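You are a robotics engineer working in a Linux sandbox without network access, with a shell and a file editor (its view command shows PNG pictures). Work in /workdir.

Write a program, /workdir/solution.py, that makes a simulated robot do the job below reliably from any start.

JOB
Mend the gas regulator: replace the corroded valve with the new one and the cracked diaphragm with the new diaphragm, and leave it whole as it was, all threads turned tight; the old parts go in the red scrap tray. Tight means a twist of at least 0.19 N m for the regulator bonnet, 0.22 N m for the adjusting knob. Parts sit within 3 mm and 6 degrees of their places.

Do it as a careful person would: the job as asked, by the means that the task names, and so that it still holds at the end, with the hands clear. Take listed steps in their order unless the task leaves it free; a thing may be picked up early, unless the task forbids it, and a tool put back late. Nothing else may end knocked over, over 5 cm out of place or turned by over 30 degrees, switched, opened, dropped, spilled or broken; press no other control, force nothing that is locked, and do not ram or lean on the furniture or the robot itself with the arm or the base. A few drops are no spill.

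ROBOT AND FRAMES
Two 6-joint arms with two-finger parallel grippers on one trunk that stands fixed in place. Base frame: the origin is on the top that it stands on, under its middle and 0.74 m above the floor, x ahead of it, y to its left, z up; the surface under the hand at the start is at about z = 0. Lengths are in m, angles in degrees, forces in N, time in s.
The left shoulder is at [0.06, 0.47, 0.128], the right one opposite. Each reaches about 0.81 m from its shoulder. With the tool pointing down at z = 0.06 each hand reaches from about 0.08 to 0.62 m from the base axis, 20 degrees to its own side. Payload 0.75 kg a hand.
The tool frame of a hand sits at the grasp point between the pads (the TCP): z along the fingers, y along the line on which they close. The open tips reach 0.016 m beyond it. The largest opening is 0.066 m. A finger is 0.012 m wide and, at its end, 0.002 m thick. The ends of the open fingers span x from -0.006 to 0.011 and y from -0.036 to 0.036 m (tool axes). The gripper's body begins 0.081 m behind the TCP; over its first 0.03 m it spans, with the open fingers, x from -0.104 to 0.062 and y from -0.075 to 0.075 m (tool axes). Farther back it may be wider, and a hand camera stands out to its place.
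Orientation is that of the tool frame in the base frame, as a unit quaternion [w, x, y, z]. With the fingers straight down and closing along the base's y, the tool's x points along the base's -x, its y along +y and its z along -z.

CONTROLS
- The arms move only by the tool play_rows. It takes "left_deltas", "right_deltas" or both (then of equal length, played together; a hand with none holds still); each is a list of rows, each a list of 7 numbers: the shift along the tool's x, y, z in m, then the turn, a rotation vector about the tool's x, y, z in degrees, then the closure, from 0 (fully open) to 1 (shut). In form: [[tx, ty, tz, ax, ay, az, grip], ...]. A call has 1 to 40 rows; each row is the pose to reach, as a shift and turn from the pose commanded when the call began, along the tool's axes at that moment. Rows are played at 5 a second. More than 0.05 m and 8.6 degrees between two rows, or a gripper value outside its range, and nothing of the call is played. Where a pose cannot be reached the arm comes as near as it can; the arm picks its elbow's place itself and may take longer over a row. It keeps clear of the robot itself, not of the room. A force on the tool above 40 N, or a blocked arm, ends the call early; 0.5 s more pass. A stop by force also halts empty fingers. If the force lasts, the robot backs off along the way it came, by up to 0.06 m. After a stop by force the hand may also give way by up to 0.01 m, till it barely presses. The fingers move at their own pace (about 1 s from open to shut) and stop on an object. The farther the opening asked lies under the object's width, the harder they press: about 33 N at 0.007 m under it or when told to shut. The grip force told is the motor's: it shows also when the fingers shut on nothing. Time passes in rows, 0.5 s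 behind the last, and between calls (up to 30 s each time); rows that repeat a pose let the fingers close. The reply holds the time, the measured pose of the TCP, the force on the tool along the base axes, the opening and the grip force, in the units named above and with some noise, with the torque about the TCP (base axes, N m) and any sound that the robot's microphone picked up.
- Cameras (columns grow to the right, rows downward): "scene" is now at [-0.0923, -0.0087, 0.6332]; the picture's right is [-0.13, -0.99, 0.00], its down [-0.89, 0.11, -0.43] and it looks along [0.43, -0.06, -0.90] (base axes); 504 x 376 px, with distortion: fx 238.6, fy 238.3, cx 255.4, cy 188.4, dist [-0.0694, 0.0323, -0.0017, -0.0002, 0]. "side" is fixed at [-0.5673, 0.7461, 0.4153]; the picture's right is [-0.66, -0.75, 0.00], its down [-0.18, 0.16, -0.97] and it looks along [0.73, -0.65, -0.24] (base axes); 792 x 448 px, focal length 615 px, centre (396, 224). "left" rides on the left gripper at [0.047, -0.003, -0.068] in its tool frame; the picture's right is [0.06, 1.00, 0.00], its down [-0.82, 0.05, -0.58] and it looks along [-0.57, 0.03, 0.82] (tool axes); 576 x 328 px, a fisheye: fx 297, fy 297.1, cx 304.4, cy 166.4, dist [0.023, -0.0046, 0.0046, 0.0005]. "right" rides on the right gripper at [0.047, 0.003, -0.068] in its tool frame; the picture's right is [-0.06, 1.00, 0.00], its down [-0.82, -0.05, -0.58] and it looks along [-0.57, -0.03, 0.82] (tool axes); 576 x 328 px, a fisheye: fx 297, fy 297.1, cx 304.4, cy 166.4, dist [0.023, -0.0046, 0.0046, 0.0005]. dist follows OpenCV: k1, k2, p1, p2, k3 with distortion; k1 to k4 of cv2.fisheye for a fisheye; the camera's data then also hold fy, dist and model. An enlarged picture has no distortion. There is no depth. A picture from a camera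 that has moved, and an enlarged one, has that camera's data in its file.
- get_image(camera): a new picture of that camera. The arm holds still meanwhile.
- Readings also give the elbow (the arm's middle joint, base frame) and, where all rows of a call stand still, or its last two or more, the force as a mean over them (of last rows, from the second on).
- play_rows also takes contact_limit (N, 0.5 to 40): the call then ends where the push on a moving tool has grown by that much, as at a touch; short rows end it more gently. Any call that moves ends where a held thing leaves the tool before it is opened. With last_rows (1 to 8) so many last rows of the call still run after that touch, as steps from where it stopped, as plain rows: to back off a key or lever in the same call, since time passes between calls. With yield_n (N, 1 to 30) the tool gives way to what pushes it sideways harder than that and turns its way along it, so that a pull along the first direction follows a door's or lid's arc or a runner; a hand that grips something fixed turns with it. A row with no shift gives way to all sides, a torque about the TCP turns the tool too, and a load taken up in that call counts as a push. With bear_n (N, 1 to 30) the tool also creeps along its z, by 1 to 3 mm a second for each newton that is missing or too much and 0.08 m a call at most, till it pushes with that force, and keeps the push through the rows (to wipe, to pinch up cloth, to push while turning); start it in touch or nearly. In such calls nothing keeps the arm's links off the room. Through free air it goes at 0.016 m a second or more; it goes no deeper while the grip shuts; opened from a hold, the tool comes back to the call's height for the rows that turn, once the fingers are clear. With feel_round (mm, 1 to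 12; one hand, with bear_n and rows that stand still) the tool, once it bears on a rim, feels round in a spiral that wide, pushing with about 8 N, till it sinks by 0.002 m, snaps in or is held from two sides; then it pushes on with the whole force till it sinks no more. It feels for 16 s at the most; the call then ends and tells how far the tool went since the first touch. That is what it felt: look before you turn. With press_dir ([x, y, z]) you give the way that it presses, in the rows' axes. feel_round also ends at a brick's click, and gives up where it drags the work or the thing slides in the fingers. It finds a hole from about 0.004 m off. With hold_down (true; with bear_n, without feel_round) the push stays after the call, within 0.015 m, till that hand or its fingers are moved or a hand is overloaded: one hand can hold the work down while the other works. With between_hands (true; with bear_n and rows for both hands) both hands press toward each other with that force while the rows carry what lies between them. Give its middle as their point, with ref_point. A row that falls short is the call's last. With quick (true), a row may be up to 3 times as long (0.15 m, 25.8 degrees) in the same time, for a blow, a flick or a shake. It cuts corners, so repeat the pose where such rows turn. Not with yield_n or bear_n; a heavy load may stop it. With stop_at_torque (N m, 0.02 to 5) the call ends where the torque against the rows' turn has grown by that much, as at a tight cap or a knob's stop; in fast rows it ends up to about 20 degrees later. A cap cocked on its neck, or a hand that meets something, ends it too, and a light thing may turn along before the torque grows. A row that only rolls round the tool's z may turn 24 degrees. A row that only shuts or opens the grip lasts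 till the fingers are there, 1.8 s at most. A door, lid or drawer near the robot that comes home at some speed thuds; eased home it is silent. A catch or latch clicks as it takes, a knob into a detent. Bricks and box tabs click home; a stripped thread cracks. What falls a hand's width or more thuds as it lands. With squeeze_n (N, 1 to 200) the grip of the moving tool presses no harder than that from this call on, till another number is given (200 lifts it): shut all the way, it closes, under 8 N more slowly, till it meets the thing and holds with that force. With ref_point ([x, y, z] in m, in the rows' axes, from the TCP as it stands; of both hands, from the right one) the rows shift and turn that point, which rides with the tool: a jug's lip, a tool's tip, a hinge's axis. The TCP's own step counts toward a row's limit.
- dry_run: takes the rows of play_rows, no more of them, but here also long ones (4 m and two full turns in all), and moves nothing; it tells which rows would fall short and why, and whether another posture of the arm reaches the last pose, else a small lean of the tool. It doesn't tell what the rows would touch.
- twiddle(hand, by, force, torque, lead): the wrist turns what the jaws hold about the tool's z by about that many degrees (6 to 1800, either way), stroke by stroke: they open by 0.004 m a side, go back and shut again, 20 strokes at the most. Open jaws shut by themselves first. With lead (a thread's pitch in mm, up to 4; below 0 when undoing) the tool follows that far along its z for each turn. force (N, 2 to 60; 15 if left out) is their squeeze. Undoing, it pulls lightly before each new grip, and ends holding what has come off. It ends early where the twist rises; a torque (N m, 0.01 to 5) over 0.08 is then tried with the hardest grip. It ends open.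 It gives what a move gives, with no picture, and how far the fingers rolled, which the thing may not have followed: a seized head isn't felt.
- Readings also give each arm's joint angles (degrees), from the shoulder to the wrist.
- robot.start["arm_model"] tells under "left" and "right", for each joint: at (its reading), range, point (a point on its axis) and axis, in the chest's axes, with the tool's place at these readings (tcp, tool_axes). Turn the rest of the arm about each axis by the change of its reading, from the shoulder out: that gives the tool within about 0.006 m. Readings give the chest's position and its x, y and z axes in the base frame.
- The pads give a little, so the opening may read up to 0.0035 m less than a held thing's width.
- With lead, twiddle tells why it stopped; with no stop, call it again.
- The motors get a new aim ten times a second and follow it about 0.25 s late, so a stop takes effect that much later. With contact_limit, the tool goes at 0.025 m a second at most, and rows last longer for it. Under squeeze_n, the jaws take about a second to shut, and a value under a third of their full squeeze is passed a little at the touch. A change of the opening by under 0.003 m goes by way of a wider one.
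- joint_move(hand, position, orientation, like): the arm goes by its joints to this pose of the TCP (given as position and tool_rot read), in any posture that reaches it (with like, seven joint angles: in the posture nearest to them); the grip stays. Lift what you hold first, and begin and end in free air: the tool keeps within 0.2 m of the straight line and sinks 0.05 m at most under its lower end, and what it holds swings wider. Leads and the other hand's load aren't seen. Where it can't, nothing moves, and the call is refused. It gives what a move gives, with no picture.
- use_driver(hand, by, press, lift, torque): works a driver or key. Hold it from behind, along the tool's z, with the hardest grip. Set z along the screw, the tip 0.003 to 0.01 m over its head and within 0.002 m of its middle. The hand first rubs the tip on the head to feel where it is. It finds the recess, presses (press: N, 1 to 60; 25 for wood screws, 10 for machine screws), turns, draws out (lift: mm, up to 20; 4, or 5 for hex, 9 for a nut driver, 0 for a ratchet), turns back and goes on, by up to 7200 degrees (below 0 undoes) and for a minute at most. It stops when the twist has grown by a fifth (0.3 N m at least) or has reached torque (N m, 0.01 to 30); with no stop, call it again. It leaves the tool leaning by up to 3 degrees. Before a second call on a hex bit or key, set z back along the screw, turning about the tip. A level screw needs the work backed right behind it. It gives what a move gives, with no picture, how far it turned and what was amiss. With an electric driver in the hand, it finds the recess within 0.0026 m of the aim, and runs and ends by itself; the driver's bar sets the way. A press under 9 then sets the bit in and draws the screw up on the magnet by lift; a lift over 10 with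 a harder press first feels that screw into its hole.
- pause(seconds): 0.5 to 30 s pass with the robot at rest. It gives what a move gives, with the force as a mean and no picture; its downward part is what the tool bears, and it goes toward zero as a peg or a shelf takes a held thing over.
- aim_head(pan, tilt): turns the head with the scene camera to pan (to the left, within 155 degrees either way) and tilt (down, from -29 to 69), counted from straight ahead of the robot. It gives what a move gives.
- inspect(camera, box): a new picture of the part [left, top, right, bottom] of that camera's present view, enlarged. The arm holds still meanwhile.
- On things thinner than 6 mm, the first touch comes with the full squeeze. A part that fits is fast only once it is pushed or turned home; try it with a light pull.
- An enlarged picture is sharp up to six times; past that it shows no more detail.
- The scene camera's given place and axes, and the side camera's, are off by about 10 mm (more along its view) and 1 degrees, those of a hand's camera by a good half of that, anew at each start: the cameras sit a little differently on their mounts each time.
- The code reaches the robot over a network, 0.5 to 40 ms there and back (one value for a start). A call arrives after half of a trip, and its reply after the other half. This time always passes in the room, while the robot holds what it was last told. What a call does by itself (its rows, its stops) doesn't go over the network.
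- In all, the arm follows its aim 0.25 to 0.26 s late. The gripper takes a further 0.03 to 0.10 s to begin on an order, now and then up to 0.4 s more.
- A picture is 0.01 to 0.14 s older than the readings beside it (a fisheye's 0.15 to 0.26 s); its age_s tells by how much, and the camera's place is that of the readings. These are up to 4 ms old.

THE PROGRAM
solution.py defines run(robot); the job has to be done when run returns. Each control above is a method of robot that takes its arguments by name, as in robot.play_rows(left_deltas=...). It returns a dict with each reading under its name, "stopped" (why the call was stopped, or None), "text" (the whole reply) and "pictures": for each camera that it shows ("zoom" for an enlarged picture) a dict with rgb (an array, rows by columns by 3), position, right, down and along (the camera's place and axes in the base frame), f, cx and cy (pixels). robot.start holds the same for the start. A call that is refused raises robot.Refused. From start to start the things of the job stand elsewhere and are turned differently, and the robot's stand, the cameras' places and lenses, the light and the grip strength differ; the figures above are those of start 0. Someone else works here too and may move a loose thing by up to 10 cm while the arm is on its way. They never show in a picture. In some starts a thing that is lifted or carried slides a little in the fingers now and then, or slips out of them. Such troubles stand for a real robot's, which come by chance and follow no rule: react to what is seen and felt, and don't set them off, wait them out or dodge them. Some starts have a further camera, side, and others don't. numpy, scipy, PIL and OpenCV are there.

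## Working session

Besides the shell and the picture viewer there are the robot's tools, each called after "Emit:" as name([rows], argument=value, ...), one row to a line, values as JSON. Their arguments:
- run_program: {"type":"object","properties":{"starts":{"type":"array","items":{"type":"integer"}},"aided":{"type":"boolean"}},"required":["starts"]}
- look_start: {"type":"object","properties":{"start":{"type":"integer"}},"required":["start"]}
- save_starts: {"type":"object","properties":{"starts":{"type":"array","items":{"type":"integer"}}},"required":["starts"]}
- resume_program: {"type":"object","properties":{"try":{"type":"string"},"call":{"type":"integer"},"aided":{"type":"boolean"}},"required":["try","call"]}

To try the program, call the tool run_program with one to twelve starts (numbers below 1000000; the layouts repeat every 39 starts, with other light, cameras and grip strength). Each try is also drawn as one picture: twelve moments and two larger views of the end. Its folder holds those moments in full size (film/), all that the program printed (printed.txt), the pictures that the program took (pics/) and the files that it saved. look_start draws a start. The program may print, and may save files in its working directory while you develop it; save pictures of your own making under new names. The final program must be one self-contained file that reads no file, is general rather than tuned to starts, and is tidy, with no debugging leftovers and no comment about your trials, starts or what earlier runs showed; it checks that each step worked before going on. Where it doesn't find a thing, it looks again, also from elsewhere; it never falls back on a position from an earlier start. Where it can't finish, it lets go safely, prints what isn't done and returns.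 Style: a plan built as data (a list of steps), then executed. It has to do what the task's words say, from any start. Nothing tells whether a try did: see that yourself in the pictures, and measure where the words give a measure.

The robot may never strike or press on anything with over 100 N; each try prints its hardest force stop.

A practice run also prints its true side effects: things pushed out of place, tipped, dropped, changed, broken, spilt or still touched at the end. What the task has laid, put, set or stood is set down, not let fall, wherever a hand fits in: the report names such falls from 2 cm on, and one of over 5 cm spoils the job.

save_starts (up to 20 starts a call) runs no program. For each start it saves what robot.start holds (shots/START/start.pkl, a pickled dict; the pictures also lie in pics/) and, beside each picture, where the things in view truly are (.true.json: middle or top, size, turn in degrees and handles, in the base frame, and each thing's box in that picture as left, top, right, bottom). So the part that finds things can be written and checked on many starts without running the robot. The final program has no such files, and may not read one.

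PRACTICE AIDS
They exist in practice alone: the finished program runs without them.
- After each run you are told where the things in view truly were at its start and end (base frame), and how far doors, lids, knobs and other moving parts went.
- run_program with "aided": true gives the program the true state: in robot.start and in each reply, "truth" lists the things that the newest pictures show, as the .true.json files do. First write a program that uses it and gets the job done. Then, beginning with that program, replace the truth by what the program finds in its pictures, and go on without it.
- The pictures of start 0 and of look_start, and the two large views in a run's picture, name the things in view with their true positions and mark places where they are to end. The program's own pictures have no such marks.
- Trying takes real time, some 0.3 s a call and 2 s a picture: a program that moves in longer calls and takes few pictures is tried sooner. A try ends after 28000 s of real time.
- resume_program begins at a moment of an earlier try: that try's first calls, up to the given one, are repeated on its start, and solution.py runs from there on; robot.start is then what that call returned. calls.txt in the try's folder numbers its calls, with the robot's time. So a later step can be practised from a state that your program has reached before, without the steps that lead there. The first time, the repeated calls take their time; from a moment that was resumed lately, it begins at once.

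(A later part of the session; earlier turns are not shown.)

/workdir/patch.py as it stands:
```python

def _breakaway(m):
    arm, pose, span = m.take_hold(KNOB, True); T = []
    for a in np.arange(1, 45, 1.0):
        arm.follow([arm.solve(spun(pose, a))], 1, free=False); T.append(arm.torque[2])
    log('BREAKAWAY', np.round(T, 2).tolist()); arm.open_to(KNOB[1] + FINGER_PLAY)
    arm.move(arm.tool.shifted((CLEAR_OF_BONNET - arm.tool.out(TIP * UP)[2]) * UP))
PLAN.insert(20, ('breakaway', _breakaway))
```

```bash
cd /workdir && ls && wc -l src/*.py && cat mk.py && grep -n "5.5, 46" src/f_things.py
```

```text
__pycache__
ba2.py
ba_feat.py
ba_fit.py
dev.py
ed.py
exp.py
faults.py
kin.py
lg
lib0.py
lost.py
mk.py
mk.sh
mont.py
mv.py
off.py
patch.py
pics
plot.py
pr.sh
rect.py
rp.py
runs
shots
solution.py
src
src_ctx4
st.py
start0
t1.py
t10.py
t11.py
t12.py
t13.py
t14.py
t15.py
t16.py
t17.py
t18.py
t19.py
t2.py
t20.py
t21.py
t22.py
t23.py
t24.py
t25.py
t26.py
t27.py
t28.py
t29.py
t3.py
t30.py
t31.py
t32.py
t4.py
t5.py
t6.py
t7.py
t8.py
t9.py
tmp.py
twist.py
v.py
view.py
x1.py
  132 src/a_base.py
  265 src/b_arm.py
  120 src/c_shapes.py
  190 src/d_sight.py
   98 src/e_calibration.py
   92 src/f_things.py
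   82 src/g_bench.py
  168 src/h_eyes.py
  201 src/i_planner.py
  414 src/j_work.py
   39 src/k_plan.py
 1801 total
"""mk.py [last_step] [run first_step]: builds solution.py with the harness; mk.py final: without it"""
import sys,glob,pickle,base64,zlib
src=''.join(open(f).read() for f in sorted(glob.glob('src/*.py')))
a=sys.argv[1:]
if a!=['final']:
    last=int(a[0]) if a else 99;first=0;res=''
    if len(a)>1:
        first=int(a[2]);st=pickle.load(open(f'runs/{a[1]}/dev.pkl','rb'))[0][first]
        res=base64.b64encode(zlib.compress(pickle.dumps(st))).decode();print('resume at call',st['call'])
    src+=open('dev.py').read()+f'\nFIRST,LAST_STEP,RESUME={first},{last},{res!r}\n'
    if glob.glob('patch.py'): src+=open('patch.py').read()
open('solution.py','w').write(src);compile(src,'solution.py','exec')
88:            Part("ring", RING, 69, (5.5, 46), (6, 46), (90,), [("white", [(19.7, 12), (19.7, 0), (23, 6)])]),
```

```bash
cd /workdir && cat src/a_base.py src/b_arm.py
```

```text
import math
from contextlib import suppress
from dataclasses import dataclass, replace
from functools import cached_property
from itertools import combinations

import cv2
import numpy as np
from scipy import ndimage
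from scipy.optimize import least_squares
from scipy.spatial.distance import cdist
from scipy.spatial.transform import Rotation

MM = 0.001
UP = np.array([0.0, 0.0, 1.0])


class Failed(Exception):
    """A step that cannot be finished."""


class Mishap(Exception):
    """Something that another attempt may put right."""


class Moved(Mishap):
    """One of the large things is no longer where it was seen."""


# ---------------------------------------------------------------- geometry

def unit(v):
    v = np.asarray(v, float)
    return v / np.maximum(np.linalg.norm(v, axis=-1, keepdims=True), 1e-12)


def norm(v):
    return float(np.linalg.norm(v))


def turn(vector):
    """Rotation matrix of a rotation vector in degrees."""
    return Rotation.from_rotvec(np.radians(vector)).as_matrix()


def turn_of(matrix):
    """Rotation vector, in degrees, of a rotation matrix."""
    return np.degrees(Rotation.from_matrix(matrix).as_rotvec())


def angle(a, b):
    return math.degrees(math.acos(np.clip(unit(a) @ unit(b), -1, 1)))


def wrap(degrees, period=360.0):
    return (degrees + period / 2) % period - period / 2


def heading(v):
    return math.degrees(math.atan2(v[1], v[0]))


def toward(degrees):
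    return np.array([math.cos(math.radians(degrees)), math.sin(math.radians(degrees)), 0.0])


def at(point, z):
    return np.array([point[0], point[1], z])


def circles(rims, count):
    """Points on level circles round the z axis, each given by its radius and height."""
    return np.array([r * toward(360 * k / count) + z * UP for r, z in rims for k in range(count)])


def lattice(*spans):
    return np.stack(np.meshgrid(*spans, indexing="ij"), -1).reshape(-1, len(spans))


def swing(a, b):
    """The shortest rotation that takes direction a to direction b."""
    across = np.cross(a, b)
    if norm(across) < 1e-9:
        across = np.cross(a, [0.6, 0.8, 0.01])
    return turn(unit(across) * angle(a, b))


def pointing(yaw, lean=0.0):
    """Fingers down, the camera looking toward yaw; lean swings the fingertips toward yaw."""
    return turn([0, 0, yaw]) @ turn([0, -lean, 0]) @ np.diag([-1.0, 1.0, -1.0])


def rot_y(a):
    c, s = math.cos(a), math.sin(a)
    return np.array([[c, 0, s], [0, 1, 0], [-s, 0, c]])


def rot_z(a):
    c, s = math.cos(a), math.sin(a)
    return np.array([[c, -s, 0], [s, c, 0], [0, 0, 1]])


class Pose:
    def __init__(self, origin, axes=None):
        self.origin = np.array(origin, float)
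        self.axes = np.eye(3) if axes is None else axes

    @property
    def axis(self):
        return self.axes[:, 2]

    @property
    def tilt(self):
        return angle(self.axis, UP)

    def out(self, points):
        return np.asarray(points) @ self.axes.T + self.origin

    def into(self, points):
        return (np.asarray(points) - self.origin) @ self.axes

    def carry(self, other):
        return Pose(self.out(other.origin), self.axes @ other.axes)

    def relate(self, other):
        return Pose(self.into(other.origin), self.axes.T @ other.axes)

    def shifted(self, shift):
        return Pose(self.origin + shift, self.axes)

    def turned(self, rotation, about):
        return Pose(about + rotation @ (self.origin - about), rotation @ self.axes)


# ---------------------------------------------------------------- the arms

UPPER_ARM = np.array([0.05955, 0.0, 0.3])
FOREARM, HAND = 0.3, 0.19974
TIP = 0.016
PAD = np.array([3.65 * MM, 0.0, TIP])
OPENING = 0.066
JOINT_RANGE = np.radians([[-170, -100, 12, -120, -100, -172], [170, 68, 165, 120, 121, 172]])
DEAD_BAND = np.radians([0.26, 0.46, 0.38, 0.11, 0.02, 0.32])
# What a short step may miss by, in place and in turn, and what it costs to move each joint through its friction.
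NUDGE_SLACK = np.r_[np.array([0.3, 0.3, 1.0]) * MM, np.radians([0.7, 0.7, 1.5])]
RELUCTANCE = np.array([0.7, 1.4, 1.4, 0.0, 0.0, 0.5])
AIM_JITTER = np.r_[[0.5 * MM] * 3, np.radians([0.06] * 3)]
MOUNT_AXES = {
    "right": [[-0.0591, -0.816, -0.5751], [0.9983, -0.0484, -0.0339], [-0.0002, -0.5761, 0.8174]],
    "left": [[0.062, -0.8164, -0.5742], [0.9981, 0.0509, 0.0354], [0.0003, -0.5753, 0.8179]],
}
# Errors of an arm: six joint zeros, the shift and the turn of its camera's mount, and the length of its hand.
ERROR_SPREAD = np.r_[np.radians([1.5, 1.5, 1.5, 3, 3, 5]), [5 * MM] * 3, np.radians([0.7] * 3), 2 * MM]


class Chain:
    """Kinematics of one arm, with its errors."""

    def __init__(self, hand):
        self.hand = hand
        self.side = 1 if hand == "right" else -1
        self.shoulder = np.array([0.06, -0.47 * self.side, 0.128])
        self.nominal_mount = Pose([0.04707, 0.0028 * self.side, -0.0684], Rotation.from_matrix(MOUNT_AXES[hand]).as_matrix())
        self.set_errors(np.zeros(13))

    def set_errors(self, errors):
        self.zeros, self.longer = errors[:6], errors[12]
        self.mount = Pose(self.nominal_mount.origin + errors[6:9], turn(np.degrees(errors[9:12])) @ self.nominal_mount.axes)

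    def links(self, q):
        """TCP, tool axes, joint axes and points on them at the joint angles q."""
        s = self.side
        waist = rot_z(s * q[0])
        upper = waist @ rot_y(q[1])
        elbow = self.shoulder + upper @ UPPER_ARM
        fore = upper @ rot_y(q[2])
        wrist = elbow + FOREARM * fore[:, 2]
        rolled = fore @ rot_z(s * q[3])
        tool = rolled @ rot_y(q[4]) @ rot_z(s * q[5])
        axes = np.array([s * UP, waist[:, 1], waist[:, 1], s * fore[:, 2], rolled[:, 1], s * tool[:, 2]])
        points = np.array([self.shoulder, self.shoulder, elbow, wrist, wrist, wrist])
        return wrist + HAND * tool[:, 2], tool, axes, points

    def jacobian(self, q):
        tcp, _, axes, points = self.links(q)
        return np.vstack([np.cross(axes, tcp - points).T, axes.T])

    def tool_at(self, q):
        """True pose of the tool at the joint readings q."""
        tcp, tool = self.links(q + self.zeros)[:2]
        return Pose(tcp + self.longer * tool[:, 2], tool)

    def solve(self, pose):
        """Joint readings that truly give this pose of the tool, or None where there are none."""
        s = self.side
        wrist = pose.origin - (HAND + self.longer) * pose.axis - self.shoulder
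        upper, span = norm(UPPER_ARM), norm(wrist)
        bend = (span ** 2 - upper ** 2 - FOREARM ** 2) / (2 * upper * FOREARM)
        if abs(bend) >= math.cos(math.radians(12)):
            return None
        bend, offset = math.acos(bend), math.atan2(UPPER_ARM[0], UPPER_ARM[2])
        q0 = s * math.atan2(wrist[1], wrist[0])
        q1 = (math.atan2(norm(wrist[:2]), wrist[2]) - offset
              - math.atan2(FOREARM * math.sin(bend), upper + FOREARM * math.cos(bend)))
        q2 = bend + offset
        rest = (rot_z(s * q0) @ rot_y(q1 + q2)).T @ pose.axes
        q = np.array([q0, q1, q2, s * math.atan2(rest[1, 2], rest[0, 2]), math.acos(np.clip(rest[2, 2], -1, 1)),
                      s * math.atan2(rest[2, 1], -rest[2, 0])]) - self.zeros
        q[5] = wrap(q[5], 2 * math.pi)
        return q if np.all((JOINT_RANGE[0] < q) & (q < JOINT_RANGE[1])) else None

    def sag(self, q):
        """How far each motor's aim has to lead its joint to bear the arm's weight."""
        _, tool, axes, points = self.links(q)
        shoulder, elbow, wrist = points[1:4]
        places = np.array([shoulder + 0.68 * (elbow - shoulder), elbow + 0.62 * (wrist - elbow), wrist + 0.1 * tool[:, 2]])
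        borne = 9.81 * np.array([0.8, 0.73, 0.8]) * (np.arange(6)[:, None] <= [1, 2, 5])
        lever = borne @ places - borne.sum(1)[:, None] * points
        return np.radians([0, 0.17, 0.15, 0.5, 0.5, 0]) * (axes[:, 0] * lever[:, 1] - axes[:, 1] * lever[:, 0])

    def arc(self, first, last, step=0.03, degrees=6.5):
        """Joint readings from one posture to another, evenly spaced."""
        change = last - first
        rates = [self.jacobian(first + k * change) @ change for k in (0, 0.25, 0.5, 0.75, 1)]
        count = 1 + int(max(max(norm(rate[:3]) / step, math.degrees(norm(rate[3:])) / degrees) for rate in rates))
        return [first + change * k / count for k in range(1, count + 1)]

    def line(self, first, end, step=0.01):
        """Joint readings along a straight line from a posture to a pose, or None where it leaves the arm's reach."""
        start = self.tool_at(first)
        shift, rotation = end.origin - start.origin, turn_of(end.axes @ start.axes.T)
        count = 1 + int(max(norm(shift) / step, norm(rotation) / 5))
        joints = [self.solve(Pose(start.origin + k * shift, turn(k * rotation) @ start.axes))
                  for k in np.arange(1, count + 1) / count]
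        if any(q is None for q in joints) or np.abs(np.diff([first] + joints, axis=0)).max() > 0.5:
            return None
        return joints

    def raised(self, q, height):
        """A posture with the tool lifted to a height, and drawn in where the arm is too short for that."""
        tool = self.tool_at(q)
        if height <= tool.origin[2]:
            return q
        inward = unit(at(self.shoulder - tool.origin, 0))
        for drawn in np.arange(0, 0.2, 0.005):
            lifted = self.solve(Pose(at(tool.origin, height) + drawn * inward, tool.axes))
            if lifted is not None and lifted[2] > min(q[2], math.radians(35)) and np.abs(lifted - q)[3:].max() < 1.5:
                return lifted
        return q

    def strain(self, q):
        """How awkward a posture is: stretched out, cramped, or near the end of a joint."""
        wrist = self.links(q)[3][3] - self.shoulder
        roll, bend, spin = np.degrees(np.abs(q[3:]))
        excess = [(norm(wrist) - 0.545) / 0.02, (0.26 - norm(wrist[:2])) / 0.02, (roll - 30) / 30, (30 - bend) / 10,
                  (bend - 110) / 6, (spin - 150) / 10]
        return float(np.maximum(excess, 0).sum())


class Arm(Chain):
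    """One arm, moved in true coordinates. The motors' aim leads each joint by its sag and friction."""

    def __init__(self, robot, hand):
        super().__init__(hand)
        self.robot, self.other = robot, None
        self.read(robot.start)
        self.closure = float(np.clip(1 - self.width / OPENING, 0, 1))
        self.drift = np.zeros(6)
        self.aim = self.resting_aim

    def read(self, reply):
        name = self.hand + "_"
        q = np.radians(np.delete(reply[name + "joint angles"], 2))
        w, x, y, z = reply[name + "tool_rot"]
        tcp, tool = self.links(q)[:2]
        miss = np.r_[reply[name + "position"] - tcp,
                     Rotation.from_matrix(Rotation.from_quat([x, y, z, w]).as_matrix() @ tool.T).as_rotvec()]
        weight = 1 / np.array([6e-5] * 3 + [8e-4] * 3)
        system = np.vstack([self.jacobian(q) * weight[:, None], np.eye(6) / 5e-4])
        self.q = q + np.linalg.lstsq(system, np.r_[miss * weight, np.zeros(6)], rcond=None)[0]
        self.width = reply[name + "width"]
        self.force = np.array(reply[name + "contact_force"])
        self.torque = np.array(reply[name + "ft_torque"])

    @property
    def tool(self):
        return self.tool_at(self.q)

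    @property
    def camera(self):
        return self.tool.carry(self.mount)

    @property
    def resting_aim(self):
        """The aim in the middle of the joints' friction."""
        return self.q + self.sag(self.q) + self.drift

    @property
    def lead(self):
        """Where the aim stands within the joints' friction, from -1 to 1."""
        return np.clip((self.aim - self.resting_aim) / DEAD_BAND, -1, 1)

    def play(self, aims, closures=None):
        """Plays joint aims as rows, with more rows put in where a step is too long."""
        steps, last = [], self.aim
        for aim, closure in zip(aims, closures or [self.closure] * len(aims)):
            steps += [(between, closure) for between in self.arc(last, aim, 0.045, 8.3)]
            last = aim
        for first in range(0, len(steps), 40):
            origin, frame = self.links(self.aim)[:2]
            rows = []
            for aim, closure in steps[first:first + 40]:
                tcp, tool = self.links(aim)[:2]
                rows.append([float(v) for v in (*frame.T @ (tcp - origin), *turn_of(frame.T @ tool), closure)])
            try:
                reply = self.robot.play_rows(**{self.hand + "_deltas": rows})
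            except self.robot.Refused as refusal:
                raise Mishap(f"the {self.hand} arm refused a move: {refusal}") from None
            self.read(reply)
            self.other.read(reply)
            self.aim, self.closure = aim, closure
            if reply["stopped"]:
                self.aim = self.resting_aim
                raise Mishap(f"the {self.hand} arm stopped: {reply['stopped']}")

    def follow(self, joints, hold=3, free=True):
        """Moves through joint readings, and rests there for some rows."""
        if any(q is None for q in joints):
            raise Mishap(f"the way leaves the reach of the {self.hand} arm")
        before = last = self.q
        lead, aims = self.lead, []
        for q in joints:
            lead = np.clip(lead + 12 * (q - last) / DEAD_BAND, -1, 1)
            aims.append(q + self.sag(q) + self.drift + lead * DEAD_BAND)
            last = q
        self.play(aims + aims[-1:] * hold)
        if free:
            self.learn(before, lead)

    def learn(self, before, lead):
        """In free air, a joint that has moved rests at the edge of its friction. That shows how the aim has drifted."""
        slack = self.aim - self.q - self.sag(self.q)
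        moved = (np.abs(lead) > 0.9) & (np.abs(self.q - before) > np.radians(0.05)) | (DEAD_BAND < np.radians(0.05))
        jitter = np.linalg.inv(self.jacobian(self.q)) * AIM_JITTER
        linked = (jitter @ jitter.T + np.eye(6) * np.radians(0.04) ** 2)[:, moved]
        gain = linked @ np.linalg.inv(linked[moved] + np.eye(moved.sum()) * np.radians(0.03) ** 2)
        drift = self.drift + gain @ (slack - lead * DEAD_BAND - self.drift)[moved]
        self.drift = np.clip(drift, slack - DEAD_BAND, slack + DEAD_BAND)

    def move(self, pose, step=0.01):
        joints = self.line(self.q, pose, step)
        if joints is None:
            raise Mishap(f"the {self.hand} arm cannot reach {np.round(pose.origin, 3)}")
        self.follow(joints)

    def nudge(self, pose):
        """One short step. Joints that stick stay put where the wrist can do their part, above all if they had to turn back."""
        before, tool = self.q, self.tool
        miss = np.r_[pose.origin - tool.origin, np.radians(turn_of(pose.axes @ tool.axes.T))]
        if norm(miss[:3]) > 0.012 or norm(miss[3:]) > 0.07:
            return self.move(pose)
        jacobian, miss = self.jacobian(before + self.zeros) / NUDGE_SLACK[:, None], miss / NUDGE_SLACK
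        options = []
        for moving in lattice([0, 1], [0, 1], [0, 1], [1], [1], [0, 1]):
            step = moving * np.linalg.lstsq(jacobian * moving, miss, rcond=None)[0]
            options.append((norm(jacobian @ step - miss) ** 2 + RELUCTANCE @ (moving * (1.2 - self.lead * np.sign(step))), step))
        step = min(options, key=lambda option: option[0])[1]
        lead = np.where(step, np.sign(step), self.lead)
        self.play([before + step + self.sag(before + step) + self.drift + lead * DEAD_BAND] * 3)
        self.learn(before, lead * ((self.q - before) * step > 0))

    def creep(self, pose, within=0.6 * MM, step=4 * MM):
        """Goes straight up or down to a pose in short steps, each set right sideways. Tells whether it got there."""
        way = np.sign(pose.origin[2] - self.tool.origin[2])
        force, corrections = None, 0
        for _ in range(80):
            miss = pose.origin - self.tool.origin
            if corrections < 4 and (norm(miss[:2]) > within or norm(turn_of(pose.axes @ self.tool.axes.T)) > 3):
                self.nudge(pose.shifted(-miss[2] * UP))
                corrections += 1
                continue
            if way * miss[2] < max(within, 0.8 * MM):
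                return True
            drift, corrections = self.drift, 0
            height = self.tool.origin[2] + way * np.clip(way * miss[2], 1.5 * MM, step)
            self.nudge(Pose(at(pose.origin, height), pose.axes))
            if force is None or way * (height - self.tool.origin[2]) < 0.8 * MM:
                force = self.force[2]
            elif way * (force - self.force[2]) > 5:
                self.drift = drift
                return False
        return False

    def open_to(self, width):
        """Opens or shuts the fingers, with the arm at rest."""
        closure, aim = float(np.clip(1 - width / OPENING, 0, 1)), self.resting_aim
        self.play([aim] * 3, [self.closure, closure, closure])
```

```bash
cd /workdir && cat src/j_work.py src/k_plan.py
```

```text
# ---------------------------------------------------------------- the work

# Poses of the right tool as x, y, z, yaw and lean; the left one mirrors them.
HOME = (0.33, -0.42, 0.25, 10, 0)
SURVEY = [(0.22, -0.22, 0.24, 60, 0), (0.30, -0.28, 0.22, 150, -15), (0.30, -0.10, 0.22, 170, 10), (0.24, -0.02, 0.22, 95, 25),
          (0.30, -0.12, 0.22, 100, -20), (0.32, -0.25, 0.20, 125, 25), (0.20, -0.08, 0.22, 20, 15), (0.22, -0.16, 0.22, -30, -15),
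          (0.25, -0.20, 0.22, -70, 15), (0.24, -0.06, 0.22, 60, -5)]
PITCH, THREAD_TURNS = 1.5 * MM, 3.3
BARREL, KNOB = (0.109, 0.0434), (0.138, 0.036)


def posture(arm, x, y, z, yaw, lean):
    return arm.solve(Pose([x, y * arm.side, z], pointing(yaw * arm.side, lean)))


class Mechanic:
    def __init__(self, robot):
        self.arms = right, left = Arm(robot, "right"), Arm(robot, "left")
        right.other, left.other = left, right
        self.eyes, self.bench = Eyes(robot), Bench()
        self.planner = Planner(self.bench, self.arms)
        self.bonnet = self.bench.parts["bonnet"]
        self.load, self.busy = None, None

    # ------------------------------------------------------------ getting about

    def travel(self, arm, goal, width=None):
        """Brings an arm to a posture, the other one having gone home."""
        if goal is None:
            raise Mishap(f"the {arm.hand} arm does not reach that far")
        if self.busy is arm.other:
            self.go_home()
        self.busy = arm
        if width is not None and abs(arm.width - width) > 2 * MM:
            arm.open_to(width)
        arm.follow(self.planner.route(arm, goal, self.load))

    def go_home(self):
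        if self.busy:
            self.travel(self.busy, posture(self.busy, *HOME))
            self.busy = None

    # ------------------------------------------------------------ looking

    def calibrate(self):
        """Lets all cameras look at the table from many sides, and so finds where they and the hands truly are."""
        for arm in self.arms:
            arm.open_to(OPENING)
            arm.follow(arm.arc(arm.q, posture(arm, *HOME)))
        views = [(picture, None, None) for picture in self.eyes.tiles()]
        self.eyes.learn_table(None, [view[0] for view in views])
        fingertips = []
        for arm in self.arms:
            pictures = []
            for place in SURVEY:
                arm.follow(arm.arc(arm.q, posture(arm, *place)))
                pictures.append(self.eyes.take(arm, WIDE_BOX))
                views.append((pictures[-1], arm, arm.q))
            arm.follow(arm.arc(arm.q, posture(arm, *HOME)))
            self.eyes.learn_table(arm, pictures)
            fingertips.append((arm, find_fingertips(pictures, arm)))
        correction, marks = calibrate(self.arms, views, [pair for pair in fingertips if pair[1] is not None])
        self.eyes.scene = self.eyes.scene.carry(correction)
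        if np.median(marks) < 40:
            raise Failed("the cameras do not agree on the table")

    def survey(self):
        """Finds the large things with the scene camera."""
        self.go_home()
        whole = self.eyes.glance(None, np.array([0.3, 0.0, 0.0]), 1.0)
        for fixture in self.bench.fixtures:
            yaws, fit = (-4, 0, 4, 176, 180, 184) if fixture is self.bench.regulator else (-4, 0, 4), Fit(None)
            for near in spot_fixture(fixture, whole):
                picture = self.eyes.glance(None, near.origin, 3.2 * MM * max(fixture.half_sides))
                fit = max(fit, fit_fixture(fixture, picture, near, 0.025, yaws))
                if fit.score > RECOGNISED:
                    break
            if fit.score > 0.7 * RECOGNISED:
                self.bench.move(fixture, fit.pose)
            elif fixture.pose is None:
                raise Mishap(f"the {fixture.name} is not in sight")

    def look(self, arm, point, size):
        """A picture from a hand. Near the regulator it measures that anew."""
        regulator = self.bench.regulator
        near = norm((point - regulator.pose.origin)[:2]) < 0.03
        if near:
            rim = regulator.pose.out(0.06 * UP)
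            point, size = (point + rim) / 2, max(size, 0.11) + norm(point - rim) / 2
        picture = self.eyes.glance(arm, point, size)
        if near:
            held = [(self.load.part.shape, self.load.seen)] if self.load else []
            fit = fit_fixture(regulator, picture, regulator.pose, 0.006, others=self.bench.solids(regulator, point) + held)
            if fit.score < 0.22:
                raise Moved("the regulator is not where it was")
            if fit.score > RECOGNISED:
                self.bench.move(regulator, fit.pose)
        return picture

    def look_at(self, arm, part):
        """Measures a part that is expected before a hand. If it is not there, it counts as lost."""
        picture = self.look(arm, part.centre, 0.07 + 0.8 * part.shape.height)
        fit = recognise_lying(part, picture, [part.pose], 0.012, self.bench)
        if fit.score < CLEAR:
            fit = max(fit, recognise_lying(part, picture, resting_poses(part, part.centre, part.floor(part.pose)), 0.025, self.bench))
        if fit.score < RECOGNISED:
            part.lose(part.pose)
            raise Mishap(f"the {part.name} is not where it was")
        part.pose = fit.pose

    def look_at_load(self):
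        """Measures how the part sits in the fingers."""
        load, part, tool = self.load, self.load.part, self.load.arm.tool
        picture = self.look(load.arm, load.seen.out(part.shape.middle), 0.07 + 0.8 * part.shape.height)
        fit = recognise_held(part, picture, load.seen, tool, self.bench)
        if fit.score < 0.7 * RECOGNISED:
            raise Mishap(f"the {part.name} is not clearly seen in the hand")
        load.pose = tool.relate(fit.pose)

    def overviews(self):
        """Sets of pictures in which to seek a part, ever more thorough, and how many places in each deserve a close look."""
        for budget in (1, 4):
            if self.busy:
                yield [self.eyes.take(self.busy, WIDE_BOX)], 1
            self.survey()
            yield self.eyes.tiles(), budget
        for arm in self.arms:
            pictures = []
            for place in SURVEY:
                self.travel(arm, posture(arm, *place), OPENING)
                pictures.append(self.eyes.take(arm, WIDE_BOX))
            yield pictures, 5

    def find(self, part):
        """Looks where a part was last, or would have fallen; then at the best patches of its colour."""
        if part.last_seen is not None:
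            floor = self.bench.top_under(part, part.last_seen, 0.2)
            if self.examine(part, at(part.last_seen, floor + part.shape.height / 2), floor):
                return
        for pictures, budget in self.overviews():
            spots = sorted((spot for picture in pictures for spot in spot_part(part, picture, self.bench)), key=lambda s: -s[0])
            examined = []
            for clearness, spot, floor in spots:
                if len(examined) == budget or clearness < (0.15 if len(pictures) == 1 else 0):
                    break
                if all(norm(spot - other) > 0.025 for other in examined):
                    examined.append(spot)
                    if self.examine(part, spot, floor):
                        return
        raise Failed(f"the {part.name} is nowhere to be seen")

    def examine(self, part, spot, floor):
        """Looks for a part at a spot, and once more from another side if it is only glimpsed."""
        for _ in range(2):
            try:
                arm, pose = self.planner.viewpoint(spot, 0.15 + part.shape.height)
                self.travel(arm, arm.solve(pose), OPENING)
            except Mishap:
                return False
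            picture = self.look(arm, spot, 0.09 + 0.8 * part.shape.height)
            seat = [self.bench.seat(part).shifted(part.thread * MM * UP)] if self.bench.in_cup(spot) else []
            fit = recognise_lying(part, picture, seat + resting_poses(part, spot, floor), 0.03, self.bench)
            if fit.score < GLIMPSED:
                return False
            spot, floor = fit.pose.out(part.shape.middle), part.floor(fit.pose)
            if self.bench.in_cup(spot) and floor < (part.seat - 4) * MM:
                return False
            if fit.score > (1.15 * RECOGNISED if floor < 0.02 or self.bench.in_cup(spot) else CLEAR):
                part.pose = fit.pose
                return True
            self.planner.shunned.append(arm.tool)
        return False

    # ------------------------------------------------------------ handling parts

    def pick(self, part, goal):
        """Takes up a part or, where no hand can get at it, a part that is in its way."""
        way = self.planner.grasp(part, goal)
        if way is None:
            for other in self.bench.neighbours(part):
                if self.planner.grasp(other, "table"):
                    return self.pick(other, "table")
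            part.lose(part.pose)
            raise Mishap(f"no hand can get at the {part.name}")
        arm, pose, rise, width = way
        planned, point = part.pose, part.pinch[0]
        self.travel(arm, arm.solve(pose.shifted(rise * UP)), width + FINGER_PLAY)
        self.look_at(arm, part)
        if norm(part.pinch[0] - point) > 0.006 or angle(part.pose.axis, planned.axis) > 8:
            return
        pose = pose.shifted(part.pinch[0] - point)
        if not arm.creep(pose, 1.2 * MM, 8 * MM):
            raise Mishap(f"something is in the way to the {part.name}")
        arm.open_to(0)
        if not -0.006 < arm.width - width < 0.004:
            raise Mishap(f"the fingers have missed the {part.name}")
        if not self.lift(arm, part, rise):
            raise Mishap(f"the {part.name} does not come free")

    def lift(self, arm, part, rise):
        """Lifts the part in the fingers straight up, and tells whether it came. If not, it is lowered again."""
        low, lying = arm.tool, part.pose
        self.load, part.pose = Load(arm, part, low.relate(lying), arm.width), None
        if not arm.creep(low.shifted(rise * UP), 1.2 * MM, 6 * MM):
            arm.creep(low, 1 * MM)
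            self.load, part.pose = None, lying
            return False
        self.look_at_load()
        return True

    def put(self, goal):
        """Sets the load down at its goal or, where this grip cannot, upright and handy on the table."""
        load, arm, part = self.load, self.load.arm, self.load.part
        cost, way = self.planner.set_down(load, goal)
        if goal != "table" and cost > DETOUR_COST:
            goal, (cost, way) = "table", self.planner.set_down(load, "table", goal)
        if way is None:
            raise Failed(f"there is no room to set the {part.name} down")
        pose, rise, place, yaw, tilt = way
        self.travel(arm, arm.solve(pose.shifted(rise * UP)))
        if goal == "tray":
            self.check_tray(arm)
        for _ in range(5):
            self.look_at_load()
            if goal == "seat":
                place = self.bench.places(part, goal)[0][1]
            pose = load.setting(place, yaw, tilt)
            miss = arm.tool.origin - pose.origin
            if goal == "seat" and miss[2] > 0.035:
                arm.creep(pose.shifted(0.019 * UP), 1 * MM, 6 * MM)
            elif angle(pose.axis, arm.tool.axis) > 4:
                arm.move(pose.shifted(miss[2] * UP))
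            else:
                break
        if goal == "seat":
            arm.creep(pose.shifted(-0.5 * MM * UP))
            self.look_at_load()
            if not self.bench.seated(part, load.seen, 1.5):
                arm.creep(arm.tool.shifted((rise - load.seen.origin[2] + place[2]) * UP), 1 * MM)
                raise Mishap(f"the {part.name} does not go into its seat")
        elif not arm.creep(pose.shifted(-0.5 * MM * UP), 2 * MM, 8 * MM) and arm.tool.origin[2] > pose.origin[2] + 0.005:
            raise Mishap(f"something lies where the {part.name} should go")
        self.release()
        self.look_at(arm, part)

    def check_tray(self, arm):
        tray = self.bench.tray
        picture = self.eyes.glance(arm, tray.pose.origin, 0.3)
        held = [(self.load.part.shape, self.load.seen)] if self.load else []
        fit = fit_fixture(tray, picture, tray.pose, 0.06, others=held)
        if fit.score < GLIMPSED or norm(fit.pose.origin - tray.pose.origin) > 0.005:
            raise Moved("the tray is not where it was")

    def release(self):
        """Opens the fingers and lifts them clear of the part."""
        load, arm, part = self.load, self.load.arm, self.load.part
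        part.pose, self.load = load.seen, None
        arm.open_to(load.width + FINGER_PLAY + 2 * MM)
        top = part.pose.out(part.shape.rims)[:, 2].max()
        arm.follow(arm.arc(arm.q, arm.raised(arm.q, arm.tool.origin[2] + top + 0.014 - arm.tool.out(PAD)[2]), 0.008))

    def recover(self, mishap):
        """After a mishap: sees whether the hand still has its load, and frees an empty one."""
        print(f"{mishap}; trying again")
        arm = self.busy
        if arm is None:
            return
        self.planner.shunned.append(arm.tool)
        if self.load:
            arm.open_to(0)
            self.load.width = arm.width
            if arm.width < 0.006:
                self.load.part.lose(self.load.seen)
                self.load = None
        if self.load is None:
            arm.open_to(max(arm.width + FINGER_PLAY, 0.03) if arm.closure > 0.9 else arm.width)
        if self.planner.room(arm, [arm.q], arm.width, self.load)[0] < 0.005:
            arm.follow(arm.arc(arm.q, arm.raised(arm.q, arm.tool.origin[2] + 0.025), 0.006))
        if isinstance(mishap, Moved):
            self.survey()

    def persist(self, advance, tries, what):
        """Repeats a move toward a goal, whatever comes between, until it reports the goal reached."""
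        mishap = None
        for _ in range(tries):
            try:
                if mishap:
                    mishap, last = None, mishap
                    self.recover(last)
                if advance():
                    self.planner.shunned.clear()
                    return
            except Mishap as trouble:
                mishap = trouble
        raise Failed(what)

    # ------------------------------------------------------------ the steps of the plan

    def get_bearings(self):
        self.calibrate()
        self.persist(lambda: self.survey() or True, 3, "the regulator, the tray, the board and the leaflet are not all in sight")
        for part in self.bench.parts.values():
            if not part.name.startswith("new"):
                part.pose = self.bench.seat(part)

    def locate(self, name):
        part = self.bench.parts[name]
        self.persist(lambda: self.find(part) or True, 3, f"the {name} is not found")

    def bring(self, name, goal):
        part = self.bench.parts[name]

        def advance():
            if self.load:
                self.put(goal if self.load.part is part else "table")
            elif part.pose is None:
                self.find(part)
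                below = [other for other in self.bench.parts.values() if other.pose and self.bench.lies(other, "seat")]
                if goal == "seat" and below and not self.bench.in_cup(part.centre):
                    self.confirm(below[-1].name, "seat")
            elif not self.bench.lies(part, goal):
                self.pick(part, goal)
            return part.pose is not None and self.bench.lies(part, goal)

        self.persist(advance, 30, f"the {name} cannot be brought to the {goal}")

    def confirm(self, name, goal):
        """Looks whether a part still lies where it was brought, and brings it there again if not."""
        part = self.bench.parts[name]
        part.lose(part.pose)
        self.bring(name, goal)

    def rise(self):
        """How far the bonnet stands over its seat."""
        return self.bonnet.pose.origin[2] - self.bench.seat(self.bonnet).origin[2]

    def take_hold(self, grip, undoing):
        """Grips the bonnet or the knob where a stroke begins. Returns the arm, its tool's pose and the stroke's length."""
        bonnet, (height, width) = self.bonnet, grip
        self.bring("bonnet", "seat")
        arm, pose, span = self.planner.stroke(height + self.rise(), width + FINGER_PLAY)
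        pose = spun(pose, -span) if undoing else pose
        if arm is self.busy and norm(arm.tool.out(TIP * UP) - pose.out(TIP * UP)) < 0.006:
            arm.follow([arm.solve(spun(pose, a)) for a in self.way_back(arm, pose, span, undoing)])
        else:
            self.travel(arm, arm.solve(pose.shifted((CLEAR_OF_BONNET - pose.out(TIP * UP)[2]) * UP)), width + FINGER_PLAY)
            before = self.bench.regulator.pose.origin
            self.look_at(arm, bonnet)
            pose = pose.shifted(at(self.bench.regulator.pose.origin - before, 0))
        arm.creep(pose, 1 * MM, 8 * MM)
        arm.open_to(0)
        if abs(arm.width - width) > 0.006:
            raise Mishap("the fingers have missed the bonnet")
        return arm, arm.tool, span

    @staticmethod
    def way_back(arm, pose, span, undoing):
        angles = np.linspace(0, span if undoing else -span, 2 + int(span / 8))
        return angles[np.argmin([norm(turn_of(spun(pose, a).axes @ arm.tool.axes.T)) for a in angles])::-1]

    def unscrew(self):
        """Turns the bonnet off its thread by its barrel and lifts it off; the knob stays in it."""
        bonnet, turned = self.bonnet, 0.0

        def advance():
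            nonlocal turned
            if turned > 360 * THREAD_TURNS and (self.load or bonnet.pose is None):
                return True
            arm, pose, span = self.take_hold(BARREL, True)
            left = max(360 * THREAD_TURNS - turned, 0)
            angles = np.arange(0, min(span, left + 90), 7.5)
            arm.follow([arm.solve(spun(pose, a).shifted(min(a, left) / 360 * PITCH * UP)) for a in angles], free=False)
            turned += angles[-1]
            bonnet.pose = self.bench.seat(bonnet).shifted(min(turned / 360 * PITCH, bonnet.thread * MM) * UP)
            if turned > 360 * THREAD_TURNS and self.lift(arm, bonnet, CLEAR_OF_BONNET - arm.tool.out(TIP * UP)[2]):
                return True
            arm.open_to(BARREL[1] + FINGER_PLAY)
            return False

        self.persist(advance, 60, "the bonnet does not come off its thread")

    def tighten(self, name, torque):
        """Turns the bonnet or the knob in until it resists with a torque, and sees that the bonnet has come right down."""
        bonnet, grip = self.bonnet, {"bonnet": BARREL, "knob": KNOB}[name]

        def advance():
            arm, pose, span = self.take_hold(grip, False)
            turned, rise = 0.0, self.rise()
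            while turned < span and (turned == 0 or arm.torque[2] < torque):
                if arm.torque[2] > 0.22:
                    steps = [0.8]
                else:
                    steps = [7, 14, 21] if rise > 1 * MM and name == "bonnet" else [np.clip(turned / 3, 0.6, 5)]
                angles = np.minimum(turned + np.array(steps), span)
                arm.follow([arm.solve(spun(pose, -a).shifted(-(2 * MM + a / 360 * PITCH) * UP)) for a in angles], 0, free=False)
                turned, rise = angles[-1], rise - (angles[-1] - turned) / 360 * PITCH
            tight = arm.torque[2] >= torque
            bonnet.pose = self.bench.seat(bonnet).shifted(max(rise, 0) * UP)
            arm.open_to(grip[1] + FINGER_PLAY)
            if tight:
                arm.move(arm.tool.shifted((CLEAR_OF_BONNET - arm.tool.out(TIP * UP)[2]) * UP))
                self.look_at(arm, bonnet)
                if self.rise() > 1.6 * MM:
                    self.unscrew()
                    raise Mishap("the bonnet has jammed on its thread")
            return tight

        self.persist(advance, 60, f"the {name} does not get tight")

    def clear_hands(self):
        """Sets down whatever is still held and takes the arms out of the way."""
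        self.persist(lambda: self.put("table") if self.load else self.go_home() or True, 6, "the hands cannot be taken away")


# ---------------------------------------------------------------- the plan

PLAN = [
    ("find the cameras' places and the things", Mechanic.get_bearings),
    ("find the new valve", Mechanic.locate, "new valve"),
    ("find the new diaphragm", Mechanic.locate, "new diaphragm"),
    ("unscrew the bonnet", Mechanic.unscrew),
    ("lay the bonnet aside", Mechanic.bring, "bonnet", "table"),
    ("lay the button aside", Mechanic.bring, "button", "table"),
    ("lay the spring aside", Mechanic.bring, "spring", "table"),
    ("lay the ring aside", Mechanic.bring, "ring", "table"),
    ("scrap the cracked diaphragm", Mechanic.bring, "cracked diaphragm", "tray"),
    ("scrap the corroded valve", Mechanic.bring, "corroded valve", "tray"),
    ("fit the new valve", Mechanic.bring, "new valve", "seat"),
    ("fit the new diaphragm", Mechanic.bring, "new diaphragm", "seat"),
    ("put the ring back", Mechanic.bring, "ring", "seat"),
    ("put the spring back", Mechanic.bring, "spring", "seat"),
    ("put the button back", Mechanic.bring, "button", "seat"),
    ("put the bonnet back", Mechanic.bring, "bonnet", "seat"),
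    ("tighten the bonnet", Mechanic.tighten, "bonnet", 0.45),
    ("tighten the knob", Mechanic.tighten, "knob", 0.42),
    ("see that the cracked diaphragm is in the tray", Mechanic.confirm, "cracked diaphragm", "tray"),
    ("see that the corroded valve is in the tray", Mechanic.confirm, "corroded valve", "tray"),
    ("take the hands away", Mechanic.clear_hands),
]


def run(robot):
    mechanic = Mechanic(robot)
    for done, (_, step, *arguments) in enumerate(PLAN):
        try:
            step(mechanic, *arguments)
        except (Failed, Mishap) as reason:
            print(f"Stopped: {reason}. Not done: {', '.join(title for title, *_ in PLAN[done:])}.")
            with suppress(Failed):
                mechanic.clear_hands()
            return
```

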